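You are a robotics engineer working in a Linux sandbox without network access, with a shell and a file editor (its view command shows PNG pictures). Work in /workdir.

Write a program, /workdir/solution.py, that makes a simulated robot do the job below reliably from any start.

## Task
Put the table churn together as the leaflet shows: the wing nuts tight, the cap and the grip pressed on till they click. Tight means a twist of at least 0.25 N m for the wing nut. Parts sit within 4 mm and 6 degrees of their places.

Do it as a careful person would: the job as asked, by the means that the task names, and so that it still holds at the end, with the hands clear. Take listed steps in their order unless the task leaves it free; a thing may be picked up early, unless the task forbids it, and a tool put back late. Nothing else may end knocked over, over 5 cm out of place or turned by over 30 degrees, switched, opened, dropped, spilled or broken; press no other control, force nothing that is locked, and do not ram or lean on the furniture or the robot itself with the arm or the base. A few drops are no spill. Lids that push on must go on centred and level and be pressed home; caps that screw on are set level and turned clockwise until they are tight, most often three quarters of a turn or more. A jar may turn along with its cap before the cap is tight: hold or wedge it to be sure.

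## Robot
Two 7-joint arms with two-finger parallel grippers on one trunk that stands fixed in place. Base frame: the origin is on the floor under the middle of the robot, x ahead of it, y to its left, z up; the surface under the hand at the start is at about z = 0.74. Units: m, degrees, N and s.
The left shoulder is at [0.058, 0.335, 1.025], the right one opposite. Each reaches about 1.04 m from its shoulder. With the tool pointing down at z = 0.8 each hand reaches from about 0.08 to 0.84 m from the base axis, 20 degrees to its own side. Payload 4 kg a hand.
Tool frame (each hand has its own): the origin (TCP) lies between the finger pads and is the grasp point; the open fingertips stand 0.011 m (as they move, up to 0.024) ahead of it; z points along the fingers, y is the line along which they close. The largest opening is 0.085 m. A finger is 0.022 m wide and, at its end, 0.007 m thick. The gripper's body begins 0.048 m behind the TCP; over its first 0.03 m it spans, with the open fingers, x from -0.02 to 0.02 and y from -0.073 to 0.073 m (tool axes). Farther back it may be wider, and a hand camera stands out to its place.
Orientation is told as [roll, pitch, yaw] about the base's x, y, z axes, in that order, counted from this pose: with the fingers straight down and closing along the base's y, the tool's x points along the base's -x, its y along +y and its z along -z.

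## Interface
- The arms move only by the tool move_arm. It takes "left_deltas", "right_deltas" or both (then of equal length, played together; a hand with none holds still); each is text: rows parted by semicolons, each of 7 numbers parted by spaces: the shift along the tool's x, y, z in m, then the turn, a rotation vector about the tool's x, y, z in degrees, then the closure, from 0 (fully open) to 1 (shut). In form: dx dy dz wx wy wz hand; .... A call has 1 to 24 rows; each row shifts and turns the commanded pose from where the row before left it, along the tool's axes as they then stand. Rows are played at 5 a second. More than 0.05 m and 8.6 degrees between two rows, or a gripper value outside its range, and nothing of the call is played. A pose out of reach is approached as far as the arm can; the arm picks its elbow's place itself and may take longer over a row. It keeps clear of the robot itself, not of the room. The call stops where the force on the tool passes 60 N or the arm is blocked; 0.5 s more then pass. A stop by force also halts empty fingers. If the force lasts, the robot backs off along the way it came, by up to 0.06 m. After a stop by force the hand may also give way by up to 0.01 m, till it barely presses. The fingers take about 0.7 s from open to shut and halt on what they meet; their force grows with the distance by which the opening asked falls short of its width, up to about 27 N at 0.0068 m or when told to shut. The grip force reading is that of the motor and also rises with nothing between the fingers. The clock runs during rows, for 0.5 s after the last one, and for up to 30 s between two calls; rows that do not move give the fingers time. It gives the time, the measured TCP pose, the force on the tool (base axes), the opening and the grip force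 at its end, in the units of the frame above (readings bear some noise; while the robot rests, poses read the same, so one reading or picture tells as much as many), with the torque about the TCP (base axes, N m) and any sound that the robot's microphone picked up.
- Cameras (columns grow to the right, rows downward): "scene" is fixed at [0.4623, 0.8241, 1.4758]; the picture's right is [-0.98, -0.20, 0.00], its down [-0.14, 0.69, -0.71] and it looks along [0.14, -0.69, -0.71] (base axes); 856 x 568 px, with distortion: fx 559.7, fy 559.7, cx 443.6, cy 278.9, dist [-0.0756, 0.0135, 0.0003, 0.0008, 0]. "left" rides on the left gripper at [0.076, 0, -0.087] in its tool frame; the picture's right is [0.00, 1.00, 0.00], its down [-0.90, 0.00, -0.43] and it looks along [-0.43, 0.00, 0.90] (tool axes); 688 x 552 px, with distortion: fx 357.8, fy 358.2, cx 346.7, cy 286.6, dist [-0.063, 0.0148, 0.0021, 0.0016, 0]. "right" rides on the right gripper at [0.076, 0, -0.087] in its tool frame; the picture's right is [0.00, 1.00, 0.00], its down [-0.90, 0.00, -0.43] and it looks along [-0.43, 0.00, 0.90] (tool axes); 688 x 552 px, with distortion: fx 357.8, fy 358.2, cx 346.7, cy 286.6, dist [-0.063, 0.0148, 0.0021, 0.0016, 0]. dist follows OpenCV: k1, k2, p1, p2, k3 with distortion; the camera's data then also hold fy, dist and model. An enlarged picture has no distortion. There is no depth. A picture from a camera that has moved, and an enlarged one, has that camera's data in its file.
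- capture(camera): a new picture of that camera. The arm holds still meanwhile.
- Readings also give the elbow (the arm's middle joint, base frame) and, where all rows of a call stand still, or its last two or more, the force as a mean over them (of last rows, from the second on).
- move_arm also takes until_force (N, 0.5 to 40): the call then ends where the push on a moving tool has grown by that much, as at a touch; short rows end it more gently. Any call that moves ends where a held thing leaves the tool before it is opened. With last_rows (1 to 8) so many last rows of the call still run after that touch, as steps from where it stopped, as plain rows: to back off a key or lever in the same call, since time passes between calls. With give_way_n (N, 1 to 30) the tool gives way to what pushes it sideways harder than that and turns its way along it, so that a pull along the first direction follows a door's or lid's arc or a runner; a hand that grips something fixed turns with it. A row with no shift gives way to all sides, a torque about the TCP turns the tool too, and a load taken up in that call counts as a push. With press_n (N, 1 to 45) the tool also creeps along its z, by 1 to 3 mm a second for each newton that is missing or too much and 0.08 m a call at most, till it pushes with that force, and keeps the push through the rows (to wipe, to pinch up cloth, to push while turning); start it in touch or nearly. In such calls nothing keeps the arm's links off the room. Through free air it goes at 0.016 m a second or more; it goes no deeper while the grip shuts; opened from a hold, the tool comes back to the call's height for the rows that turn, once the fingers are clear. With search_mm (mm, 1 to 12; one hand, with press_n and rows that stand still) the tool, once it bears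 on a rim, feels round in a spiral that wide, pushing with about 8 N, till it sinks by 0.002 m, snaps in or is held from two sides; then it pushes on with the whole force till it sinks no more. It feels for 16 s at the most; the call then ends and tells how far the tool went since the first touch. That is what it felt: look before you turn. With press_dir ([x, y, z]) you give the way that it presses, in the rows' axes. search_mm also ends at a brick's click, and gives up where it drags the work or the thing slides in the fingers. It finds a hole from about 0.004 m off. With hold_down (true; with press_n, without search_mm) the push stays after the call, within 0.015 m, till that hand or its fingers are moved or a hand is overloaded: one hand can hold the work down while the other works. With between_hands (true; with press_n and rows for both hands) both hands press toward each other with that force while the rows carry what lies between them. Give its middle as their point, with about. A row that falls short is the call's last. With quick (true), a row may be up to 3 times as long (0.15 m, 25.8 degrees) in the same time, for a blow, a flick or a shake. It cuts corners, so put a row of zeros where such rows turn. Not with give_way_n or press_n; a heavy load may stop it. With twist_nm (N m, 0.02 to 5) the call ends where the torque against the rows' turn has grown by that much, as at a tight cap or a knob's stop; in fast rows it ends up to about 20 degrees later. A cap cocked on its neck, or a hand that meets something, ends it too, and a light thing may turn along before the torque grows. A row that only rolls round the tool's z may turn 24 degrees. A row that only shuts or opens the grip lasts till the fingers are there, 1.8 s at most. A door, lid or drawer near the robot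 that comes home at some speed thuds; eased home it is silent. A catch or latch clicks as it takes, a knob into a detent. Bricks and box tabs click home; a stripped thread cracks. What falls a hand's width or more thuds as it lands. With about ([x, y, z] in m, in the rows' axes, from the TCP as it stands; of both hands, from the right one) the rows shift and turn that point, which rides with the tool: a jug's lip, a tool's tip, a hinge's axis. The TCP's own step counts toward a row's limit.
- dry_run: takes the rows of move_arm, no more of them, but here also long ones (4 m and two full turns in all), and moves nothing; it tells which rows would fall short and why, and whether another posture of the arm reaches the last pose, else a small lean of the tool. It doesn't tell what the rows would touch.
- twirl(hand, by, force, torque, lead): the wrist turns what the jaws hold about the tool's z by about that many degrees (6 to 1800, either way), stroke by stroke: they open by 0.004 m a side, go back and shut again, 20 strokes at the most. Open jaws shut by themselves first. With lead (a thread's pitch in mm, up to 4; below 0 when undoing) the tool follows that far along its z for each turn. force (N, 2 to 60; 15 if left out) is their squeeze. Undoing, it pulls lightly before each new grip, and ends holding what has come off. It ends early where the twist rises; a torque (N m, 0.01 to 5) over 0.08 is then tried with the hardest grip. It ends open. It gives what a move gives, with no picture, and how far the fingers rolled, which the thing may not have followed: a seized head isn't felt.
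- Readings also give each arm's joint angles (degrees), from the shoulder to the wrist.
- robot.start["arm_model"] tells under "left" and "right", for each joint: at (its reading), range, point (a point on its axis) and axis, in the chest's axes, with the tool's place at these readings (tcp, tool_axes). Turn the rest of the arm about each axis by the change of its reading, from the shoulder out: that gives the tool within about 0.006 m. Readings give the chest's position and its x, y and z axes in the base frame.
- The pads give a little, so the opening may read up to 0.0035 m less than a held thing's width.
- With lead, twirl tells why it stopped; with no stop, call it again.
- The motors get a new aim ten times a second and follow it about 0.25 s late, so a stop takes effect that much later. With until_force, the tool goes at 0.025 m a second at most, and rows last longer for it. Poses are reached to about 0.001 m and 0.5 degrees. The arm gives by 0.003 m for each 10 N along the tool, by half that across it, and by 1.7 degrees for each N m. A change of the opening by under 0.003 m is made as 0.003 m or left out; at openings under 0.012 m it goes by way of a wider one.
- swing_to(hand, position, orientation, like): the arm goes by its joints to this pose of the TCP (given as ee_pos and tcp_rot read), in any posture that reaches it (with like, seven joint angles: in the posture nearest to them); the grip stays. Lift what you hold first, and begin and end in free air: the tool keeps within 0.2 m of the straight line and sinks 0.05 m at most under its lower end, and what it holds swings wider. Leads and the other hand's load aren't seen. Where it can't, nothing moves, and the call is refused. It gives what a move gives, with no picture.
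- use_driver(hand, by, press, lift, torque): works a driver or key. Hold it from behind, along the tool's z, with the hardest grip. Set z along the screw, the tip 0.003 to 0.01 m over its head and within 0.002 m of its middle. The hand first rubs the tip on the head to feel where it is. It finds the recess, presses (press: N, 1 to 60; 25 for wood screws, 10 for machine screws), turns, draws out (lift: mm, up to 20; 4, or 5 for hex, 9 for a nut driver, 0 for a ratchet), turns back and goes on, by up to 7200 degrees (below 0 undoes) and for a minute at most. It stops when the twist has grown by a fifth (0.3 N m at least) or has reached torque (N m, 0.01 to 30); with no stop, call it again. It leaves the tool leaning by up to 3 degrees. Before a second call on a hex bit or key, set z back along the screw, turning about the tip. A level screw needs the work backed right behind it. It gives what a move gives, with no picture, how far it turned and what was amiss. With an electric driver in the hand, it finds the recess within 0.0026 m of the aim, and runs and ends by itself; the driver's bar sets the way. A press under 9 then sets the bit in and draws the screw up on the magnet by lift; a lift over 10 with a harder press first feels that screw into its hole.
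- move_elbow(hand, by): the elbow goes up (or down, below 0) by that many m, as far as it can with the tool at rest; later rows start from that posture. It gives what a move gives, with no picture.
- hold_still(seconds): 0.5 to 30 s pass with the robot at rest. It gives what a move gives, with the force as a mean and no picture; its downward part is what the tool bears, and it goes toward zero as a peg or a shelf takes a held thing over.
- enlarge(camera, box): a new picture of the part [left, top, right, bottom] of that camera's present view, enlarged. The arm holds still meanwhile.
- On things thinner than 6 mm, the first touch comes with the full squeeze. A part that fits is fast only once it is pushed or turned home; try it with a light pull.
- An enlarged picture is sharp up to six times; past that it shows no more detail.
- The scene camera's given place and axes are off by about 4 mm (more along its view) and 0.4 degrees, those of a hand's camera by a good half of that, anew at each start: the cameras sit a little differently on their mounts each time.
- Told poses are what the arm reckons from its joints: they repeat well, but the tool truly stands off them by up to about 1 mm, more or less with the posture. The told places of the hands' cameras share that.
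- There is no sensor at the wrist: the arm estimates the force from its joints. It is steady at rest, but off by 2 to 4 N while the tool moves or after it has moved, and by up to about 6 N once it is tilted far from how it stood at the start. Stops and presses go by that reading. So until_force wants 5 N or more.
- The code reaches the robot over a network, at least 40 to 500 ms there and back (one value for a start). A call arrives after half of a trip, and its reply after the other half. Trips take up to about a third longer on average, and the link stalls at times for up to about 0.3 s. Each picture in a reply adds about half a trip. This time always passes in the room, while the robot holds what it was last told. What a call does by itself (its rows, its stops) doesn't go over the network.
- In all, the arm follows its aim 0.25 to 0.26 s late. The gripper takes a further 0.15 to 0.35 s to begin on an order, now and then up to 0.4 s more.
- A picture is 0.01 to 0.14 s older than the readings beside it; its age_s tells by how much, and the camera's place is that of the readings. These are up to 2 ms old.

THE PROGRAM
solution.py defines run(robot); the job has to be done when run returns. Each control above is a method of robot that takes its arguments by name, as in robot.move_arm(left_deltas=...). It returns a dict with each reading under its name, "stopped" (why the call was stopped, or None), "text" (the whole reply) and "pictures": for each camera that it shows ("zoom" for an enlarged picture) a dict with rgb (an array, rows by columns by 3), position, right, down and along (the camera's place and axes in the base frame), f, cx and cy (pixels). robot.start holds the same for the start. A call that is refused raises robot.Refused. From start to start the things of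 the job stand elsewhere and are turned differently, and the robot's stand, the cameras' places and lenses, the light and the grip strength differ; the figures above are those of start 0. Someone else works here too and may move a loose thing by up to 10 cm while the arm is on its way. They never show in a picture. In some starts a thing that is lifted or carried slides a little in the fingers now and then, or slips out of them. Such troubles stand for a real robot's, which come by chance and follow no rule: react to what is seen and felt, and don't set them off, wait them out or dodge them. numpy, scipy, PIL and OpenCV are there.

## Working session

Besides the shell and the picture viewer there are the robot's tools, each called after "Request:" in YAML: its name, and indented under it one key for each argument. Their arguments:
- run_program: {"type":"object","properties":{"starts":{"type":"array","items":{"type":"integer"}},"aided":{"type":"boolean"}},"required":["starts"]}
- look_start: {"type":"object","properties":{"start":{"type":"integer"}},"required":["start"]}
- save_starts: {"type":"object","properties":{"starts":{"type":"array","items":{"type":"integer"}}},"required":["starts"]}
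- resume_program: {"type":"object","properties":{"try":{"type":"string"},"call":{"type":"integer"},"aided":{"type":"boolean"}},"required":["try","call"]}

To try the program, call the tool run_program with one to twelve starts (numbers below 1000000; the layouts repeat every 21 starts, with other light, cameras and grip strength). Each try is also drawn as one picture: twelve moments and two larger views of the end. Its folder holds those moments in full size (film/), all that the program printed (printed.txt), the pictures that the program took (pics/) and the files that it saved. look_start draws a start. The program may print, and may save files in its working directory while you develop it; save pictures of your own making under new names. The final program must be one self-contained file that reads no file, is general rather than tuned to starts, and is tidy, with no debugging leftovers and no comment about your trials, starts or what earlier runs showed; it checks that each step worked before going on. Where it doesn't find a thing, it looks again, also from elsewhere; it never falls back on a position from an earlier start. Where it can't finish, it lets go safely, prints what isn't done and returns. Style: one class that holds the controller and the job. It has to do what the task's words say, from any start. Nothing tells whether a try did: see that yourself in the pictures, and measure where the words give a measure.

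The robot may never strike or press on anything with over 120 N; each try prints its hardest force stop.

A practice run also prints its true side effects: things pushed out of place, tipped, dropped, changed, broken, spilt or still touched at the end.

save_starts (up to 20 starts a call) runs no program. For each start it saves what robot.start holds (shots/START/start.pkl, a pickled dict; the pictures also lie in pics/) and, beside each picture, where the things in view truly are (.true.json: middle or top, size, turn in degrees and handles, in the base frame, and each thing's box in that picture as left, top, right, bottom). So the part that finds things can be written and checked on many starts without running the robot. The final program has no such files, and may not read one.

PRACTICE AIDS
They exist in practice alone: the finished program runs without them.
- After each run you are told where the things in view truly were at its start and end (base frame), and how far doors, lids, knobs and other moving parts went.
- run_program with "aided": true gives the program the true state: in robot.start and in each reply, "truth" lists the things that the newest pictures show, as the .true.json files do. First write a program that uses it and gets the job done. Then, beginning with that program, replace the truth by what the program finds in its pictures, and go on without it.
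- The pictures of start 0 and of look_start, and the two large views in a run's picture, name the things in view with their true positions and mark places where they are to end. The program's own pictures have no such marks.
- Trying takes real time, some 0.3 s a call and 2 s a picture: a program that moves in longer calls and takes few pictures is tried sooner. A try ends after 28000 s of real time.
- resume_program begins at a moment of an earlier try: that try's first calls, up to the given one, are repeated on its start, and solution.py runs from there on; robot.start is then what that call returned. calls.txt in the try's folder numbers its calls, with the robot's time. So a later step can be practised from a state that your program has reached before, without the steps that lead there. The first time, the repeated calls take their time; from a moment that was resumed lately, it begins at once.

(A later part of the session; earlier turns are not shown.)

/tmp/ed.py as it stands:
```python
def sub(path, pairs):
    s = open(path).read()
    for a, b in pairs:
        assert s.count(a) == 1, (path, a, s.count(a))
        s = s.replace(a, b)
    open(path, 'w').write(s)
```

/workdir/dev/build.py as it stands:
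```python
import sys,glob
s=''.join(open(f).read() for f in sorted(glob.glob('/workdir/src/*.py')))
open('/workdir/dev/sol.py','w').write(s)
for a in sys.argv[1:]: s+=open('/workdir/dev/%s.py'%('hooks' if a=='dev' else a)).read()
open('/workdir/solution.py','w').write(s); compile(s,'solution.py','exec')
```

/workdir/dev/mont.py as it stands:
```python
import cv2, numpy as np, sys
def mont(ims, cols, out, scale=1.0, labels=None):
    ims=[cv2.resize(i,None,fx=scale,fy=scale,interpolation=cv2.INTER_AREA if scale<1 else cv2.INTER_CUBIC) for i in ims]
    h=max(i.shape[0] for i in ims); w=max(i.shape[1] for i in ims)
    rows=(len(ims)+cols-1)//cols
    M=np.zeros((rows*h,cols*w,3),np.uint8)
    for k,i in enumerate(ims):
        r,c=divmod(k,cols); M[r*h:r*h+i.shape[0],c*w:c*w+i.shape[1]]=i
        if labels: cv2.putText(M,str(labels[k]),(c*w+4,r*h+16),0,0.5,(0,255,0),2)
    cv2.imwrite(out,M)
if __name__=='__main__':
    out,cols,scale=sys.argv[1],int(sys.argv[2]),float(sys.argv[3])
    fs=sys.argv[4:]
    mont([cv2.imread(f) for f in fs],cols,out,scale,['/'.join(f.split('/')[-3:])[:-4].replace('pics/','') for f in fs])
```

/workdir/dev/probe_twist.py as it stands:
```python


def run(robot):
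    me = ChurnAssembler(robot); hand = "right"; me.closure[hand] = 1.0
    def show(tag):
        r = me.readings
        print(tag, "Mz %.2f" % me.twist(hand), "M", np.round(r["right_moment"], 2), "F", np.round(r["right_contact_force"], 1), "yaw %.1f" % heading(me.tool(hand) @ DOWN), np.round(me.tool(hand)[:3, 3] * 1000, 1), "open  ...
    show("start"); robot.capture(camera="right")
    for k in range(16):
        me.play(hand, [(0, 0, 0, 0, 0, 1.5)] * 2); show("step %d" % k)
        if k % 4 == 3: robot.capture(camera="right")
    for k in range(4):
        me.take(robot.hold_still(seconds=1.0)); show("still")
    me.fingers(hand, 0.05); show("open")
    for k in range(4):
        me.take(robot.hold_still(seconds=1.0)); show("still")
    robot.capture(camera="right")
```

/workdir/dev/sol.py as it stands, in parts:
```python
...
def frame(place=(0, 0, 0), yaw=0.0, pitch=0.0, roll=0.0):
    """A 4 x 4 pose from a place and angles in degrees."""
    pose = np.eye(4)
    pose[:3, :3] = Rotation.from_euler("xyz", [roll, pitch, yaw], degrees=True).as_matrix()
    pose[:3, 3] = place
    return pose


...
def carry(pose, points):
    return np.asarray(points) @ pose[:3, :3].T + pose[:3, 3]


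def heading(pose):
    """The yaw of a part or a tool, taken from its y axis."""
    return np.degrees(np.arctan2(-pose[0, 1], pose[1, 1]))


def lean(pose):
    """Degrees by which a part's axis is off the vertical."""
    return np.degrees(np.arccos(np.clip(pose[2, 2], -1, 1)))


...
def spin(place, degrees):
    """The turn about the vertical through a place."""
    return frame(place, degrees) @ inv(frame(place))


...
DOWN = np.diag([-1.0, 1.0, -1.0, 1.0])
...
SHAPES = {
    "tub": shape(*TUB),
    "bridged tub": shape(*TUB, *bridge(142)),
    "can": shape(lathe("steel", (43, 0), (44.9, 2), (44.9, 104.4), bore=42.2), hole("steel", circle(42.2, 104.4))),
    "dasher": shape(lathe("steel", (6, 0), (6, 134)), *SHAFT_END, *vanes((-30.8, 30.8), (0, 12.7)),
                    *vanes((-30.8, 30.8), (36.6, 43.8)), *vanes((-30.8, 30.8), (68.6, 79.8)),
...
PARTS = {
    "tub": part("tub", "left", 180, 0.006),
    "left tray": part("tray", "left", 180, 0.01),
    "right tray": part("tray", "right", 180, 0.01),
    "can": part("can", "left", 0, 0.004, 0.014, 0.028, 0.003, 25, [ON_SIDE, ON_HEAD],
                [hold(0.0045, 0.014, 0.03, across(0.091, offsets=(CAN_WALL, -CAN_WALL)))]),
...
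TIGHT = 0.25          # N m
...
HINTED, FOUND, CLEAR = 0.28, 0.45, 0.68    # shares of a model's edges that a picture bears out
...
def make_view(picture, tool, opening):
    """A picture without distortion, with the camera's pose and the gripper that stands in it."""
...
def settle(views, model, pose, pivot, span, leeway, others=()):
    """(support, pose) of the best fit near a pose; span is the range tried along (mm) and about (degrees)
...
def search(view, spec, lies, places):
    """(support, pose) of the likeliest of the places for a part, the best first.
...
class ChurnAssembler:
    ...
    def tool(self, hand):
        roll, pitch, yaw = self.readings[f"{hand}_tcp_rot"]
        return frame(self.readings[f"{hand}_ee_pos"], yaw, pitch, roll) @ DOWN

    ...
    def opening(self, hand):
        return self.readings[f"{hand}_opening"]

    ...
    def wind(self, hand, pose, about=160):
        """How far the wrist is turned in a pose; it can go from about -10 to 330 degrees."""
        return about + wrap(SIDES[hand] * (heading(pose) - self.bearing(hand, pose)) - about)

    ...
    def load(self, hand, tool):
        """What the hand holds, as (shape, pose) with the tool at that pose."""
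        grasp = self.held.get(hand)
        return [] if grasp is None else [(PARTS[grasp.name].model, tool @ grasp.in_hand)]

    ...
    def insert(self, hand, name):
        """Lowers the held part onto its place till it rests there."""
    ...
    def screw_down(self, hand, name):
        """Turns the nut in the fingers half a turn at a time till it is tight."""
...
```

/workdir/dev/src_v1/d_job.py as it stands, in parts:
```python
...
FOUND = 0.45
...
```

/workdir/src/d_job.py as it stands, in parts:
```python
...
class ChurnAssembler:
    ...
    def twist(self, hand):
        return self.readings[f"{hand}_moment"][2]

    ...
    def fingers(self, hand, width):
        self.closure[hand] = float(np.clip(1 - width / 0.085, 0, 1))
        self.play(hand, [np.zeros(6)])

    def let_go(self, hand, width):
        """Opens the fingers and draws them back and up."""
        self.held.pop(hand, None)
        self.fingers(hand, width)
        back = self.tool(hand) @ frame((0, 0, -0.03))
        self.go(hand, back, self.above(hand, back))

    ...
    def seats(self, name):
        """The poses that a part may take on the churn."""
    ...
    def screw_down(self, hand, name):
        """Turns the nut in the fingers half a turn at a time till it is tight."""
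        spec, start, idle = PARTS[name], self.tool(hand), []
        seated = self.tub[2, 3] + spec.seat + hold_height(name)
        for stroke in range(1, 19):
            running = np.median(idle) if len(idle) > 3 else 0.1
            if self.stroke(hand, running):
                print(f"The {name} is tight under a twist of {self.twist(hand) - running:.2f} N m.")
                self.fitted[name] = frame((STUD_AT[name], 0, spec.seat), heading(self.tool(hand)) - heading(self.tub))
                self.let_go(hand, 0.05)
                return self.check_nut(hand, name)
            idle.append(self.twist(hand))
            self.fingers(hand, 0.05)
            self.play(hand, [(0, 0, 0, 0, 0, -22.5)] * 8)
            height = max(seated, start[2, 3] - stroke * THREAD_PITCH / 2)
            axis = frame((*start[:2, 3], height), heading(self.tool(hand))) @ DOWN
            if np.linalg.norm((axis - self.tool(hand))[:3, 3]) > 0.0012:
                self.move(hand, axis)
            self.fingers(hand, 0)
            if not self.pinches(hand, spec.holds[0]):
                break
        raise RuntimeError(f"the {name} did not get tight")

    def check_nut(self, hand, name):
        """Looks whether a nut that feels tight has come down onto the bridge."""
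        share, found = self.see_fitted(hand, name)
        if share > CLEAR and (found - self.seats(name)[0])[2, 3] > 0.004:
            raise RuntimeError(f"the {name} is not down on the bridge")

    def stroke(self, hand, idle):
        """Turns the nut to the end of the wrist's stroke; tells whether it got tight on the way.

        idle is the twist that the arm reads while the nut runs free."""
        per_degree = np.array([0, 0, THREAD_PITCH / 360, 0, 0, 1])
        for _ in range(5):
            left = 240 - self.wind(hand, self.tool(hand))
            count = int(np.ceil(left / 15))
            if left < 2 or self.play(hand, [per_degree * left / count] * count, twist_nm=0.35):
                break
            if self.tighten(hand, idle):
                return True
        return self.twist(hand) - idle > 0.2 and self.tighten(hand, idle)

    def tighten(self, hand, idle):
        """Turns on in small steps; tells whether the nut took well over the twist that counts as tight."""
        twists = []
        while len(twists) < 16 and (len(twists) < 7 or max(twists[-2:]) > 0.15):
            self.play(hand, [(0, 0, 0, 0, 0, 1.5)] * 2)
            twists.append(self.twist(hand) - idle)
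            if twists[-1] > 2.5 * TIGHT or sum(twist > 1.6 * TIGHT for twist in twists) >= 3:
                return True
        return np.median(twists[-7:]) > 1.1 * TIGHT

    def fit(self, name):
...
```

Request:
resume_program:
  try: "033_start305"
  call: 238

```text
start 305: the program ran to its end; ended at 572 s after 31 calls; force stops 0; side effects: none; picture: runs/034_start305/film.png
truly, at the start (base frame, m): churn tub middle [0.615, 0.064, 0.825], turned 66.0 degrees; cream can middle [0.629, 0.401, 0.796], turned -97.0 degrees; dasher middle [0.542, 0.316, 0.826], turned -77.0 degrees; can lid middle [0.485, 0.422, 0.757], turned -97.0 degrees; red bridge middle [0.585, -0.169, 0.751], turned -9.0 degrees; black crank middle [0.464, -0.286, 0.766], turned 83.0 degrees; wing nut middle [0.658, -0.252, 0.754], turned -29.0 degrees; wing nut middle [0.647, -0.317, 0.754], turned 1.0 degrees; shaft cap middle [0.574, -0.238, 0.752], turned -99.0 degrees; wooden grip middle [0.587, -0.289, 0.756], turned 88.0 degrees; cream can tray middle [0.554, 0.365, 0.747], turned -97.0 degrees; crank tray middle [0.574, -0.238, 0.747], turned -99.0 degrees
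truly, at the end (base frame, m): churn tub middle [0.52, 0.026, 0.825], turned 67.0 degrees; cream can middle [0.521, 0.026, 0.806], turned -50.0 degrees; dasher middle [0.522, 0.026, 0.84], turned -24.0 degrees; can lid middle [0.522, 0.026, 0.864], turned -91.0 degrees; red bridge middle [0.521, 0.027, 0.889], turned -113.0 degrees; black crank middle [0.464, -0.286, 0.766], turned 83.0 degrees; wing nut middle [0.557, 0.111, 0.906], turned -36.0 degrees; wing nut middle [0.647, -0.317, 0.754], turned 1.0 degrees; shaft cap middle [0.574, -0.238, 0.752], turned -99.0 degrees; wooden grip middle [0.587, -0.292, 0.757], turned -85.0 degrees; cream can tray middle [0.554, 0.365, 0.747], turned -97.0 degrees; leaflet middle [0.893, -0.036, 0.873], turned -90.0 degrees; crank tray middle [0.574, -0.238, 0.747], turned -99.0 degrees
 grip 39.8
step 1 Mz 0.33 M [0.14 0.22 0.33] F [ 0.  -0.5 -0.3] yaw 156.8 [556.7 111.  923.2] open 17.7 grip 39.8
step 2 Mz 0.37 M [0.2  0.14 0.37] F [ 0.8 -0.4 -0.7] yaw 153.8 [556.7 111.  923.2] open 17.7 grip 40.0
step 3 Mz 0.33 M [0.27 0.2  0.33] F [ 0.2 -0.8 -1.1] yaw 150.5 [556.7 111.  923.2] open 18.0 grip 39.9
step 4 Mz 0.31 M [0.37 0.07 0.31] F [ 0.1 -1.3 -0.7] yaw 147.6 [556.7 111.1 923.1] open 18.0 grip 39.8
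step 5 Mz 0.28 M [0.25 0.21 0.28] F [ 0.5 -1.  -0.7] yaw 144.5 [556.6 111.1 923.1] open 18.0 grip 39.8
step 6 Mz 0.24 M [0.31 0.11 0.24] F [ 0.1 -1.1 -0.9] yaw 141.5 [556.7 111.1 923.1] open 18.0 grip 39.8
step 7 Mz 0.24 M [0.27 0.05 0.24] F [ 0.9 -0.7 -0.8] yaw 138.5 [556.8 111.  923.1] open 18.0 grip 39.5
step 8 Mz 0.02 M [0.17 0.19 0.02] F [ 0.5 -0.7 -0.8] yaw 135.2 [556.8 111.  923.1] open 17.7 grip 39.8
step 9 Mz 0.14 M [0.27 0.24 0.14] F [ 0.2 -1.4 -0.3] yaw 132.5 [556.7 111.2 923.1] open 17.7 grip 39.8
step 10 Mz 0.33 M [0.2  0.41 0.33] F [ 1.3 -1.1 -1.4] yaw 129.7 [556.6 111.3 923.1] open 17.3 grip 39.6
step 11 Mz 0.36 M [0.18 0.25 0.36] F [ 0.3 -1.2 -1.6] yaw 126.4 [556.6 111.4 923.1] open 17.7 grip 40.2
step 12 Mz 0.46 M [0.05 0.35 0.46] F [ 0.  -1.  -1.6] yaw 124.0 [556.8 111.6 923.2] open 17.7 grip 39.7
step 13 Mz 0.38 M [0.2  0.12 0.38] F [-0.9 -1.6 -1.5] yaw 120.9 [556.8 111.5 923.2] open 17.7 grip 39.5
step 14 Mz 0.33 M [0.04 0.32 0.33] F [-1.   0.  -2.1] yaw 117.6 [556.8 111.7 923.2] open 18.0 grip 40.1
step 15 Mz 0.26 M [0.03 0.35 0.26] F [ 0.1 -0.8 -0.9] yaw 114.4 [557.  111.3 923.2] open 18.0 grip 39.1
still Mz 0.01 M [-0.02  0.27  0.01] F [ 0.3 -1.2 -0.9] yaw 114.2 [557.  111.3 923.2] open 18.0 grip 40.4
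still Mz 0.20 M [0.14 0.33 0.2 ] F [ 1.7 -1.7 -1.6] yaw 114.1 [557.  111.3 923.2] open 18.0 grip 39.7
still Mz 0.06 M [-0.03  0.36  0.06] F [ 0.7 -1.4 -0.7] yaw 114.1 [557.  111.3 923.2] open 18.0 grip 40.2
still Mz 0.09 M [0.22 0.3  0.09] F [ 1.8 -1.9 -1.7] yaw 114.1 [557.  111.3 923.2] open 18.0 grip 40.1
open Mz -0.01 M [ 0.13  0.3  -0.01] F [ 1.  -0.8 -1.7] yaw 114.1 [557.1 111.3 923.2] open 50.0 grip 0.1
still Mz -0.01 M [ 0.12  0.3  -0.01] F [ 1.  -0.8 -1.6] yaw 114.1 [557.  111.3 923.2] open 50.0 grip 0.0
still Mz -0.01 M [ 0.12  0.29 -0.01] F [ 0.9 -0.8 -1.8] yaw 114.1 [557.  111.3 923.2] open 50.0 grip 0.0
still Mz -0.02 M [ 0.11  0.3  -0.02] F [ 1.  -0.7 -1.6] yaw 114.1 [557.1 111.3 923.2] open 50.0 grip 0.1
still Mz -0.01 M [ 0.14  0.31 -0.01] F [ 1.1 -0.8 -1.7] yaw 114.1 [557.1 111.3 923.2] open 50.0 grip 0.2
```

```bash
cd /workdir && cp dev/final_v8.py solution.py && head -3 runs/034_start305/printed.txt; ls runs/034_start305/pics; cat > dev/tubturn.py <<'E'
import sys,glob,json,numpy as np,cv2
sys.path.insert(0,'/workdir/dev')
from sol import *
def view(f):
    j=json.load(open(f[:-3]+'json')); j['rgb']=cv2.imread(f)[...,::-1]
    v=make_view(j,frame((5,5,5)),0.085); v.bodies=[]; return v
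tub=frame((.520,.026,.74),67); stud=carry(tub,(.093,0,0)); tiles=[]
for f in sorted(glob.glob('runs/034_start305/pics/*_right.png')):
    v=view(f)
    sh,p=max((settle([v],SHAPES['bridged tub'],spin(stud,a)@tub,frame(stud),(3,3,0,0,0,5),(9,9,1,.01,.01,5)) for a in range(-10,50,8)),key=first)
    print(f[-13:],'fit %.2f'%sh,np.round(p[:2,3]*1000,1),'turn %.1f'%heading(p))
    tiles.append(cv2.resize(cv2.imread(f),(516,414)))
while len(tiles)%3: tiles.append(tiles[0]*0)
cv2.imwrite('view/probe305.png',np.vstack([np.hstack(tiles[i:i+3]) for i in range(0,len(tiles),3)][:2]))
E
python3 dev/tubturn.py; python3 dev/mont.py view/nut299.png 4 0.6 runs/033_start299/pics/{225_zoom,229_zoom,294_zoom,300_zoom,304_zoom,376_zoom}.png
```

```text
start Mz 0.18 M [ 0.41 -0.02  0.18] F [ 0.4 -1.1  0.2] yaw 162.0 [556.7 110.9 923.2] open 17.7 grip 39.6
step 0 Mz 0.35 M [0.29 0.12 0.35] F [ 1.  -0.6 -1.3] yaw 159.5 [556.6 111.  923.2] open 17.7 grip 39.8
step 1 Mz 0.33 M [0.14 0.22 0.33] F [ 0.  -0.5 -0.3] yaw 156.8 [556.7 111.  923.2] open 17.7 grip 39.8
281_right.json
281_right.png
287_right.json
287_right.png
292_right.json
292_right.png
297_right.json
297_right.png
302_right.json
302_right.png
313_right.json
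313_right.png
281_right.png fit 0.58 [523.2  26.4] turn 66.6
287_right.png fit 0.60 [523.   25.8] turn 66.6
292_right.png fit 0.66 [523.   25.6] turn 66.6
297_right.png fit 0.65 [522.9  25.4] turn 66.5
302_right.png fit 0.64 [522.7  25. ] turn 66.5
313_right.png fit 0.65 [522.8  24.9] turn 66.5
```

View /workdir/view/probe305.png

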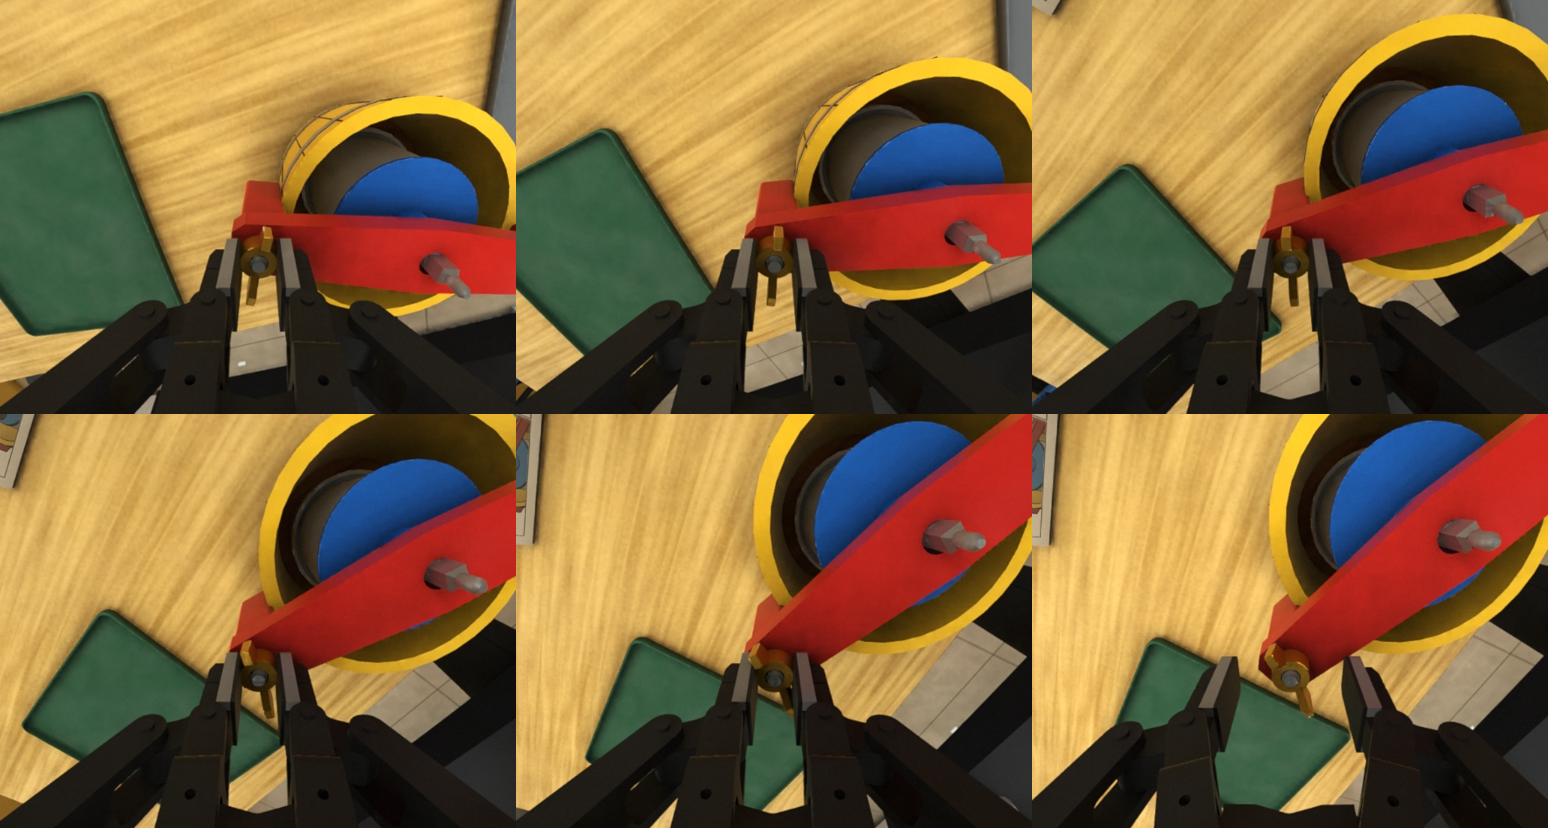

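View /workdir/view/nut299.png

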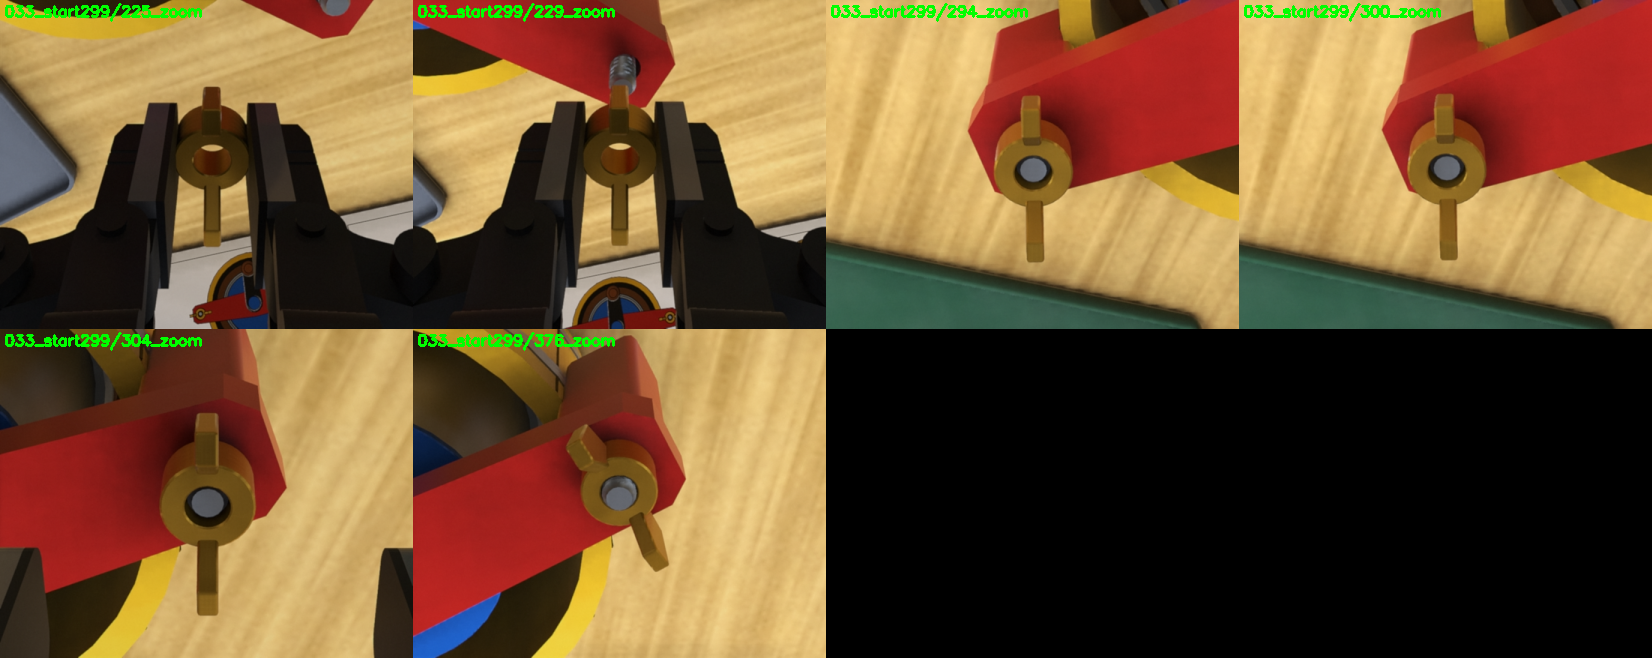

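```bash
cd /workdir && python3 - <<'E'
import glob,re,numpy as np
zs=[]
for f in sorted(glob.glob('/workdir/runs/0*/printed.txt')):
    if not re.search(r'/0(29|30|31)_',f): continue
    for m in re.finditer(r'===  fit (first|second) nut.*?(?====)',open(f).read(),re.S):
        L=m.group(0).split('\n'); k=max(i for i,l in enumerate(L) if 'lower from' in l)
        stroke=1; out=[]; tprev=None; strokes={}
        for l in L[k+1:]:
            if '  shut' in l: stroke+=1
            if '  play' in l:
                t=float(l.split()[0]); mz=float(re.search(r'Mz (\S+)',l).group(1)); F=re.search(r'F \[(.*?)\]',l).group(1).split()
                strokes.setdefault(stroke,[]).append((mz,float(F[2]),np.hypot(float(F[0]),float(F[1]))))
        early={s:v for s,v in strokes.items() if len(v)>3 and s<stroke}
        fit=[l for l in L[k+1:] if re.search(r'fit#\d+ v\d+ nut',l)]
        if fit:
            sh=float(re.search(r'nut (\S+)',fit[0]).group(1)); z=float(re.search(r'\[(.*?)\]',fit[0]).group(1).split()[2]); zs.append((sh,z,stroke))
        for s,v in early.items():
            v=np.array(v); print(f.split('/')[-2],m.group(1),'stroke',s,'of',stroke,'n',len(v),'Mz max %.2f med %.2f'%(v[:,0].max(),np.median(v[:,0])),'Fz %.1f side %.1f'%(np.median(v[:,1]),np.median(v[:,2])))
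zs=np.array(zs); print('check fits',len(zs),'share',np.percentile(zs[:,0],[0,10,50,100]).round(2),'z',np.percentile(zs[:,1],[0,10,50,90,100]).round(1),'strokes',np.bincount(zs[:,2].astype(int)))
E
cat > dev/probe_stiff.py <<'E'


class Probe(ChurnAssembler):
    def play(self, hand, rows, **k):
        ok = super().play(hand, rows, **k); r = self.readings
        print("%d rows %s M %s F %s wind %.1f %s lean %.1f open %.1f" % (len(rows), "" if ok else "STOP", np.round(r["right_moment"], 2), np.round(r["right_contact_force"], 1), self.wind(hand, self.tool(hand)), np.round(self.tool(hand)[:3, 3] * 1000, 1), lean(self.tool(hand) @ DOWN), self.opening(hand) * 1000))
        if len(rows) != 2 or np.random.rand() < 0.2: self.robot.capture(camera="right")
        return ok
    def check_nut(self, hand, name): pass


def run(robot):
    me = Probe(robot); me.closure["right"] = 1.0; me.tub = frame((0.54, 0, 0.74), 37)
    stroke, count = me.stroke, [0]
    def few(hand, idle):
        count[0] += 1
        if count[0] > 5: raise RuntimeError
        print("stroke", count[0]); tight = stroke(hand, idle); print("tight", tight); return False
    me.stroke = few
    try: me.screw_down("right", "first nut")
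    except RuntimeError: pass
E
python3 dev/build.py probe_stiff
```

```text
029_start103 first stroke 1 of 13 n 17 Mz max 0.41 med 0.38 Fz -0.3 side 2.8
029_start103 first stroke 2 of 13 n 8 Mz max 0.39 med 0.30 Fz 0.0 side 1.1
029_start103 first stroke 4 of 13 n 8 Mz max 0.34 med 0.30 Fz 3.2 side 1.1
029_start103 second stroke 2 of 13 n 8 Mz max 0.33 med 0.21 Fz 0.4 side 3.6
029_start104 first stroke 12 of 13 n 9 Mz max 0.11 med 0.05 Fz 0.7 side 1.3
029_start106 first stroke 3 of 13 n 8 Mz max 0.26 med 0.14 Fz 0.5 side 0.7
029_start106 second stroke 5 of 13 n 8 Mz max 0.32 med 0.14 Fz 1.8 side 4.1
029_start106 second stroke 7 of 13 n 8 Mz max 0.27 med 0.19 Fz -0.4 side 1.1
030_start111 second stroke 8 of 13 n 9 Mz max 0.12 med 0.05 Fz 0.7 side 1.4
030_start118 second stroke 2 of 13 n 9 Mz max 0.22 med 0.11 Fz 0.9 side 1.5
030_start118 second stroke 3 of 13 n 8 Mz max 0.34 med 0.13 Fz 0.9 side 4.6
031_start124 first stroke 6 of 13 n 9 Mz max 0.01 med -0.07 Fz 0.1 side 0.9
031_start125 second stroke 11 of 13 n 9 Mz max 0.26 med 0.12 Fz -1.0 side 1.4
031_start126 second stroke 4 of 13 n 9 Mz max 0.09 med -0.05 Fz 0.8 side 1.1
031_start128 first stroke 3 of 13 n 8 Mz max 0.35 med 0.21 Fz 1.0 side 3.1
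031_start128 first stroke 5 of 13 n 11 Mz max 0.31 med 0.24 Fz 1.3 side 3.5
031_start128 first stroke 7 of 13 n 9 Mz max 0.29 med 0.18 Fz -1.3 side 0.8
031_start131 second stroke 7 of 13 n 9 Mz max -0.05 med -0.20 Fz -2.2 side 1.9
031_start133 first stroke 12 of 13 n 9 Mz max 0.48 med 0.38 Fz 1.1 side 1.2
check fits 48 share [0.65 0.71 0.75 0.86] z [893.7 895.3 896.4 896.9 897.2] strokes [ 0  0  0  0  0  0  0  0  0  0  0  0  0 48]
```

Request:
resume_program:
  try: "033_start299"
  call: 193

```text
start 299: the program ran to its end; ended at 573 s after 77 calls; force stops 0; side effects: churn nut0 is still touched; picture: runs/035_start299/film.png
truly, at the start (base frame, m): churn tub middle [0.638, 0.023, 0.825], turned 30.0 degrees; cream can middle [0.661, 0.374, 0.796], turned -84.0 degrees; dasher middle [0.597, 0.271, 0.826], turned -64.0 degrees; can lid middle [0.517, 0.361, 0.757], turned -84.0 degrees; red bridge middle [0.622, -0.2, 0.751], turned 10.0 degrees; black crank middle [0.545, -0.308, 0.766], turned -66.0 degrees; wing nut middle [0.718, -0.254, 0.754], turned -10.0 degrees; wing nut middle [0.73, -0.319, 0.754], turned 20.0 degrees; shaft cap middle [0.634, -0.269, 0.752], turned -80.0 degrees; wooden grip middle [0.629, -0.331, 0.756], turned 145.0 degrees; cream can tray middle [0.597, 0.321, 0.747], turned -84.0 degrees; crank tray middle [0.634, -0.269, 0.747], turned -80.0 degrees
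truly, at the end (base frame, m): churn tub middle [0.545, -0.003, 0.825], turned 40.0 degrees; cream can middle [0.546, -0.004, 0.806], turned -42.0 degrees; dasher middle [0.546, -0.004, 0.84], turned -50.0 degrees; can lid middle [0.546, -0.004, 0.864], turned -72.0 degrees; red bridge middle [0.546, -0.002, 0.889], turned -140.0 degrees; black crank middle [0.545, -0.308, 0.766], turned -66.0 degrees; wing nut middle [0.616, 0.057, 0.91], turned 160.0 degrees; wing nut middle [0.73, -0.319, 0.754], turned 20.0 degrees; shaft cap middle [0.634, -0.268, 0.752], turned -80.0 degrees; wooden grip middle [0.632, -0.332, 0.757], turned -15.0 degrees; cream can tray middle [0.597, 0.321, 0.747], turned -84.0 degrees; leaflet middle [0.945, 0.081, 0.873], turned -94.0 degrees; crank tray middle [0.634, -0.268, 0.747], turned -80.0 degrees
18.1
2 rows  M [-0.04 -0.04  0.4 ] F [ 5.1 -0.3  1.6] wind 252.1 [616.8  57.3 929.4] lean 0.4 open 18.1
2 rows  M [-0.46  0.3   0.1 ] F [6.8 1.2 0.5] wind 255.0 [616.8  57.3 929.3] lean 0.4 open 18.1
2 rows  M [-0.45  0.25  0.01] F [6.9 1.1 0.9] wind 258.1 [616.7  57.3 929.3] lean 0.5 open 18.1
2 rows  M [-0.36  0.02  0.28] F [4.1 0.4 1.2] wind 261.1 [616.8  57.3 929.3] lean 0.2 open 18.1
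2 rows  M [ 0.03 -0.1   0.45] F [ 4.  -0.4  1.7] wind 264.0 [616.7  57.2 929.3] lean 0.3 open 18.1
2 rows  M [-0.04  0.19  0.22] F [ 5.7 -1.   0.6] wind 267.1 [616.6  57.2 929.3] lean 0.4 open 18.1
2 rows  M [-0.18  0.16  0.26] F [ 6.3 -0.9  0.5] wind 269.9 [616.3  57.6 929.1] lean 0.4 open 18.1
2 rows  M [0.03 0.22 0.33] F [ 4.3 -2.1  1.1] wind 273.1 [616.4  57.6 929.1] lean 0.3 open 18.1
2 rows  M [-0.05  0.5   0.23] F [ 4.6 -2.   1.6] wind 276.0 [616.4  57.6 929. ] lean 0.2 open 18.1
2 rows  M [-0.3   0.17  0.33] F [ 3.8 -0.9  1.3] wind 279.2 [616.4  57.7 929. ] lean 0.3 open 18.1
2 rows  M [-0.22 -0.02  0.26] F [ 3.7 -1.1  2.2] wind 281.8 [616.3  57.5 928.9] lean 0.2 open 18.1
2 rows  M [-0.18  0.41  0.22] F [ 4.4 -1.4  3. ] wind 284.9 [616.3  57.6 928.9] lean 0.1 open 18.1
2 rows  M [-0.33  0.26  0.26] F [ 4.  -1.3  2.9] wind 287.8 [616.3  57.6 928.9] lean 0.1 open 18.1
tight False
1 rows  M [-0.16  0.22  0.37] F [2.6 0.4 1. ] wind 287.9 [615.3  58.1 928.2] lean 0.1 open 49.6
8 rows  M [-0.09  0.04  0.26] F [ 1.5 -0.9  0.4] wind 107.9 [616.1  58.  928.6] lean 0.1 open 49.6
1 rows  M [-0.07 -0.03  0.18] F [ 3.1 -0.2  0.6] wind 108.0 [615.9  58.4 928.5] lean 0.2 open 18.1
stroke 4
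9 rows  M [-0.11  0.14  0.23] F [5.9 0.8 2.3] wind 240.2 [616.5  57.8 928.3] lean 0.4 open 18.1
tight False
1 rows  M [-0.05  0.15  0.33] F [1.8 0.1 0.6] wind 240.6 [616.5  57.9 928.3] lean 0.3 open 49.6
8 rows  M [-0.04  0.21  0.31] F [ 1.5 -0.2  0.8] wind 59.9 [615.6  58.5 928. ] lean 0.3 open 49.6
1 rows  M [-0.11  0.16  0.39] F [ 0.4 -1.1  1.3] wind 60.2 [615.2  58.4 927.5] lean 0.3 open 18.1
stroke 5
12 rows  M [ 0.14 -0.03  0.27] F [ 4.1 -1.6  1.2] wind 240.0 [616.7  57.7 927.2] lean 0.2 open 18.1
tight False
1 rows  M [ 0.09 -0.14  0.21] F [ 0.5 -1.1  0.2] wind 239.8 [615.3  58.4 926. ] lean 0.3 open 49.6
8 rows  M [-0.34  0.12  0.22] F [2.1 0.5 0. ] wind 59.7 [615.4  58.6 925.9] lean 0.3 open 49.6
2 rows  M [-0.26  0.21  0.35] F [1.8 0.6 0.6] wind 59.8 [615.8  57.3 927.6] lean 0.4 open 49.6
1 rows  M [-0.07  0.17  0.43] F [3.4 2.6 0.5] wind 59.8 [616.1  57.8 927.7] lean 0.4 open 18.1
```

```bash
cd /workdir && cp dev/final_v8.py solution.py && python3 - <<'E'
import glob,re,numpy as np
R=[]
for f in sorted(glob.glob('/workdir/runs/0*/printed.txt')):
    if not re.search(r'/0(29|30|31)_',f): continue
    for m in re.finditer(r'===  fit (first|second) nut.*?(?====)',open(f).read(),re.S):
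        L=m.group(0).split('\n'); k=max(i for i,l in enumerate(L) if 'lower from' in l)
        mz=lambda l: float(re.search(r'Mz (\S+)',l).group(1))
        ends=[];shuts=[];last=None
        for l in L[k+1:]:
            if '  play' in l: last=mz(l)
            if '  shut' in l and last is not None: ends.append(last); shuts.append(mz(l))
        e=np.array(ends[:11]); s=np.array(shuts[:11])
        R.append((np.median(e),np.median(s)-np.median(e),e[:5].mean()-e[6:].mean(),e.std(ddof=1),mz(L[k])-np.median(e)))
R=np.array(R)
for n,c in zip(('baseline','after back turn - stroke end','early - late','scatter','at insertion - baseline'),R.T): print('%-30s mean %.3f sd %.3f range %.2f..%.2f'%(n,c.mean(),c.std(),c.min(),c.max()))
E
```

```text
baseline                       mean 0.033 sd 0.099 range -0.21..0.25
after back turn - stroke end   mean -0.027 sd 0.042 range -0.14..0.06
early - late                   mean 0.006 sd 0.045 range -0.11..0.11
scatter                        mean 0.068 sd 0.016 range 0.03..0.11
at insertion - baseline        mean 0.052 sd 0.079 range -0.16..0.22
```

```bash
cd /workdir && python3 - <<'E'
import sys; sys.path.insert(0,'dev')
from ed import sub
sub('src/d_job.py',[
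('''        spec, start, idle = PARTS[name], self.tool(hand), []
''','''        spec, start, idle = PARTS[name], self.tool(hand), [self.twist(hand)]
'''),
('''            running = np.median(idle) if len(idle) > 3 else 0.1
            if self.stroke(hand, running):
                print(f"The {name} is tight under a twist of {self.twist(hand) - running:.2f} N m.")
''','''            twist = self.stroke(hand, np.median(idle))
            if twist:
'''),
('''                return self.check_nut(hand, name)
            idle.append(self.twist(hand))
            self.fingers(hand, 0.05)
''','''                self.check_nut(hand, name)
                print(f"The {name} is tight: it took a twist of {twist:.2f} N m.")
                return
            idle.append(self.twist(hand))
            self.fingers(hand, 0.05)
            idle.append(self.twist(hand))
'''),
('''        if share > CLEAR and (found - self.seats(name)[0])[2, 3] > 0.004:
''','''        if share > FOUND and (found - self.seats(name)[0])[2, 3] > 0.003:
'''),
('''        """Turns the nut to the end of the wrist's stroke; tells whether it got tight on the way.
''','''        """Turns the nut to the end of the wrist's stroke; gives the twist if it got tight on the way, else 0.
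'''),
('''            if self.tighten(hand, idle):
                return True
        return self.twist(hand) - idle > 0.2 and self.tighten(hand, idle)
''','''            twist = self.tighten(hand, idle)
            if twist:
                return twist
        return self.tighten(hand, idle) if self.twist(hand) - idle > 0.2 else 0
'''),
('''        """Turns on in small steps; tells whether the nut took well over the twist that counts as tight."""
        twists = []
        while len(twists) < 16 and (len(twists) < 7 or max(twists[-2:]) > 0.15):
            self.play(hand, [(0, 0, 0, 0, 0, 1.5)] * 2)
            twists.append(self.twist(hand) - idle)
            if twists[-1] > 2.5 * TIGHT or sum(twist > 1.6 * TIGHT for twist in twists) >= 3:
                return True
        return np.median(twists[-7:]) > 1.1 * TIGHT
''','''        """Turns on in small steps; gives the twist once the nut takes well over what counts as tight, else 0.

        The hub can slide in the pads for a while before the wings bear on the fingers."""
        twists = [0.0, 0.0]
        for step in range(min(25, int((322 - self.wind(hand, self.tool(hand))) / 3))):
            self.play(hand, [(0, 0, 0, 0, 0, 1.5)] * 2)
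            twists.append(self.twist(hand) - idle)
            if twists[-1] > 2.5 * TIGHT or np.mean(twists[-3:]) > 1.7 * TIGHT:
                return np.mean(twists[-2:])
            if step > 5 and np.mean(twists[-4:]) < 0.5 * TIGHT:
                return 0
        lasting = np.median(twists[-10:])
        return lasting if lasting > 1.1 * TIGHT else 0
'''),
])
E
sed -n '/def screw_down/,/def fit(/p' src/d_job.py; awk 'length>120' src/*.py | wc -l
cat > dev/probe_tight.py <<'E'


class Probe(ChurnAssembler):
    def play(self, hand, rows, **k):
        ok = super().play(hand, rows, **k)
        print("Mz %.2f wind %.0f open %.1f" % (self.twist(hand), self.wind(hand, self.tool(hand)), self.opening(hand) * 1000), end=" | ")
        return ok


def run(robot):
    me = Probe(robot); me.closure["right"] = 1.0
    print("tighten gives", me.tighten("right", -0.02)); robot.capture(camera="right")
    me.let_go("right", 0.05)
E
python3 dev/build.py probe_tight
```

```text
    def screw_down(self, hand, name):
        """Turns the nut in the fingers half a turn at a time till it is tight."""
        spec, start, idle = PARTS[name], self.tool(hand), [self.twist(hand)]
        seated = self.tub[2, 3] + spec.seat + hold_height(name)
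        for stroke in range(1, 19):
            twist = self.stroke(hand, np.median(idle))
            if twist:
                self.fitted[name] = frame((STUD_AT[name], 0, spec.seat), heading(self.tool(hand)) - heading(self.tub))
                self.let_go(hand, 0.05)
                self.check_nut(hand, name)
                print(f"The {name} is tight: it took a twist of {twist:.2f} N m.")
                return
            idle.append(self.twist(hand))
            self.fingers(hand, 0.05)
            idle.append(self.twist(hand))
            self.play(hand, [(0, 0, 0, 0, 0, -22.5)] * 8)
            height = max(seated, start[2, 3] - stroke * THREAD_PITCH / 2)
            axis = frame((*start[:2, 3], height), heading(self.tool(hand))) @ DOWN
            if np.linalg.norm((axis - self.tool(hand))[:3, 3]) > 0.0012:
                self.move(hand, axis)
            self.fingers(hand, 0)
            if not self.pinches(hand, spec.holds[0]):
                break
        raise RuntimeError(f"the {name} did not get tight")

    def check_nut(self, hand, name):
        """Looks whether a nut that feels tight has come down onto the bridge."""
        share, found = self.see_fitted(hand, name)
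        if share > FOUND and (found - self.seats(name)[0])[2, 3] > 0.003:
            raise RuntimeError(f"the {name} is not down on the bridge")

    def stroke(self, hand, idle):
        """Turns the nut to the end of the wrist's stroke; gives the twist if it got tight on the way, else 0.

        idle is the twist that the arm reads while the nut runs free."""
        per_degree = np.array([0, 0, THREAD_PITCH / 360, 0, 0, 1])
        for _ in range(5):
            left = 240 - self.wind(hand, self.tool(hand))
            count = int(np.ceil(left / 15))
            if left < 2 or self.play(hand, [per_degree * left / count] * count, twist_nm=0.35):
                break
            twist = self.tighten(hand, idle)
            if twist:
                return twist
        return self.tighten(hand, idle) if self.twist(hand) - idle > 0.2 else 0

    def tighten(self, hand, idle):
        """Turns on in small steps; gives the twist once the nut takes well over what counts as tight, else 0.

        The hub can slide in the pads for a while before the wings bear on the fingers."""
        twists = [0.0, 0.0]
        for step in range(min(25, int((322 - self.wind(hand, self.tool(hand))) / 3))):
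            self.play(hand, [(0, 0, 0, 0, 0, 1.5)] * 2)
            twists.append(self.twist(hand) - idle)
            if twists[-1] > 2.5 * TIGHT or np.mean(twists[-3:]) > 1.7 * TIGHT:
                return np.mean(twists[-2:])
            if step > 5 and np.mean(twists[-4:]) < 0.5 * TIGHT:
                return 0
        lasting = np.median(twists[-10:])
        return lasting if lasting > 1.1 * TIGHT else 0

    def fit(self, name):
0
```

Request:
resume_program:
  try: "033_start305"
  call: 238

```text
start 305: the program ran to its end; ended at 540 s after 6 calls; force stops 0; side effects: none; picture: runs/036_start305/film.png
truly, at the start (base frame, m): churn tub middle [0.615, 0.064, 0.825], turned 66.0 degrees; cream can middle [0.629, 0.401, 0.796], turned -97.0 degrees; dasher middle [0.542, 0.316, 0.826], turned -77.0 degrees; can lid middle [0.485, 0.422, 0.757], turned -97.0 degrees; red bridge middle [0.585, -0.169, 0.751], turned -9.0 degrees; black crank middle [0.464, -0.286, 0.766], turned 83.0 degrees; wing nut middle [0.658, -0.252, 0.754], turned -29.0 degrees; wing nut middle [0.647, -0.317, 0.754], turned 1.0 degrees; shaft cap middle [0.574, -0.238, 0.752], turned -99.0 degrees; wooden grip middle [0.587, -0.289, 0.756], turned 88.0 degrees; cream can tray middle [0.554, 0.365, 0.747], turned -97.0 degrees; crank tray middle [0.574, -0.238, 0.747], turned -99.0 degrees
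truly, at the end (base frame, m): churn tub middle [0.52, 0.026, 0.825], turned 67.0 degrees; cream can middle [0.521, 0.026, 0.806], turned -50.0 degrees; dasher middle [0.522, 0.026, 0.84], turned -24.0 degrees; can lid middle [0.522, 0.026, 0.864], turned -91.0 degrees; red bridge middle [0.521, 0.027, 0.889], turned -113.0 degrees; black crank middle [0.464, -0.286, 0.766], turned 83.0 degrees; wing nut middle [0.557, 0.111, 0.906], turned -35.0 degrees; wing nut middle [0.647, -0.317, 0.754], turned 1.0 degrees; shaft cap middle [0.574, -0.238, 0.752], turned -99.0 degrees; wooden grip middle [0.587, -0.292, 0.757], turned -85.0 degrees; cream can tray middle [0.554, 0.365, 0.747], turned -97.0 degrees; leaflet middle [0.893, -0.036, 0.873], turned -90.0 degrees; crank tray middle [0.574, -0.238, 0.747], turned -99.0 degrees
Mz 0.40 wind 242 open 17.7 | Mz 0.49 wind 245 open 17.7 | Mz 0.54 wind 248 open 17.7 | tighten gives 0.535
Mz 0.24 wind 249 open 50.3 | Mz 0.17 wind 249 open 50.3 |
```

```bash
cd /workdir && python3 - <<'E'
import glob,re,numpy as np
P=[]
for f in sorted(glob.glob('/workdir/runs/0*/printed.txt')):
    if not re.search(r'/0(29|30|31)_',f): continue
    b={}
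    for m in re.finditer(r'===  fit (first|second) nut.*?(?====)',open(f).read(),re.S):
        L=m.group(0).split('\n'); k=max(i for i,l in enumerate(L) if 'lower from' in l)
        b[m.group(1)]=np.mean([float(re.search(r'Mz (\S+)',l).group(1)) for l in L[k+1:] if '  shut' in l])
    P.append((b['first'],b['second']))
P=np.array(P); print('first vs second nut baseline: correlation %.2f, sd of difference %.3f, largest %.2f'%(np.corrcoef(P.T)[0,1],np.diff(P).std(),np.abs(np.diff(P)).max()))
E
cat > dev/probe_tight.py <<'E'


class Probe(ChurnAssembler):
    def play(self, hand, rows, **k):
        ok = super().play(hand, rows, **k)
        print("%.2f@%.0f/%.1f" % (self.twist(hand), self.wind(hand, self.tool(hand)), self.opening(hand) * 1000), end=" ")
        return ok


def run(robot):
    me = Probe(robot); hand = "right"; me.fingers(hand, 0.05); idle = []
    me.play(hand, [(0, 0, 0, 0, 0, -15)] * 2)
    for _ in range(10):
        me.play(hand, [(0, 0, 0, 0, 0, 1.5)] * 2); idle.append(me.twist(hand))
    me.fingers(hand, 0)
    print("\nidle %.2f" % np.median(idle))
    print("\ntighten gives", me.tighten(hand, np.median(idle))); robot.capture(camera="right")
    me.let_go(hand, 0.05)
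E
python3 dev/build.py probe_tight
```

```text
first vs second nut baseline: correlation 0.96, sd of difference 0.031, largest 0.07
```

Request:
resume_program:
  try: "033_start305"
  call: 238

```text
start 305: the program ran to its end; ended at 557 s after 19 calls; force stops 0; side effects: none; picture: runs/037_start305/film.png
truly, at the start (base frame, m): churn tub middle [0.615, 0.064, 0.825], turned 66.0 degrees; cream can middle [0.629, 0.401, 0.796], turned -97.0 degrees; dasher middle [0.542, 0.316, 0.826], turned -77.0 degrees; can lid middle [0.485, 0.422, 0.757], turned -97.0 degrees; red bridge middle [0.585, -0.169, 0.751], turned -9.0 degrees; black crank middle [0.464, -0.286, 0.766], turned 83.0 degrees; wing nut middle [0.658, -0.252, 0.754], turned -29.0 degrees; wing nut middle [0.647, -0.317, 0.754], turned 1.0 degrees; shaft cap middle [0.574, -0.238, 0.752], turned -99.0 degrees; wooden grip middle [0.587, -0.289, 0.756], turned 88.0 degrees; cream can tray middle [0.554, 0.365, 0.747], turned -97.0 degrees; crank tray middle [0.574, -0.238, 0.747], turned -99.0 degrees
truly, at the end (base frame, m): churn tub middle [0.52, 0.026, 0.825], turned 67.0 degrees; cream can middle [0.521, 0.026, 0.806], turned -50.0 degrees; dasher middle [0.522, 0.026, 0.84], turned -24.0 degrees; can lid middle [0.522, 0.026, 0.864], turned -91.0 degrees; red bridge middle [0.521, 0.027, 0.889], turned -113.0 degrees; black crank middle [0.464, -0.286, 0.766], turned 83.0 degrees; wing nut middle [0.557, 0.111, 0.906], turned -35.0 degrees; wing nut middle [0.647, -0.317, 0.754], turned 1.0 degrees; shaft cap middle [0.574, -0.238, 0.752], turned -99.0 degrees; wooden grip middle [0.587, -0.292, 0.757], turned -85.0 degrees; cream can tray middle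 [0.554, 0.365, 0.747], turned -97.0 degrees; leaflet middle [0.893, -0.036, 0.873], turned -90.0 degrees; crank tray middle [0.574, -0.238, 0.747], turned -99.0 degrees
0.11@240/50.3 -0.05@209/50.3 -0.04@213/50.3 -0.05@216/50.3 -0.02@218/50.3 -0.01@222/50.3 0.01@225/50.3 -0.02@228/50.3 -0.01@231/50.3 0.03@234/50.3 0.08@236/50.3 0.20@240/50.3 0.22@240/17.7 
idle -0.01
0.36@242/17.7 0.45@245/17.7 0.46@248/17.7 
tighten gives 0.465
0.13@249/50.3 0.00@249/50.3
```

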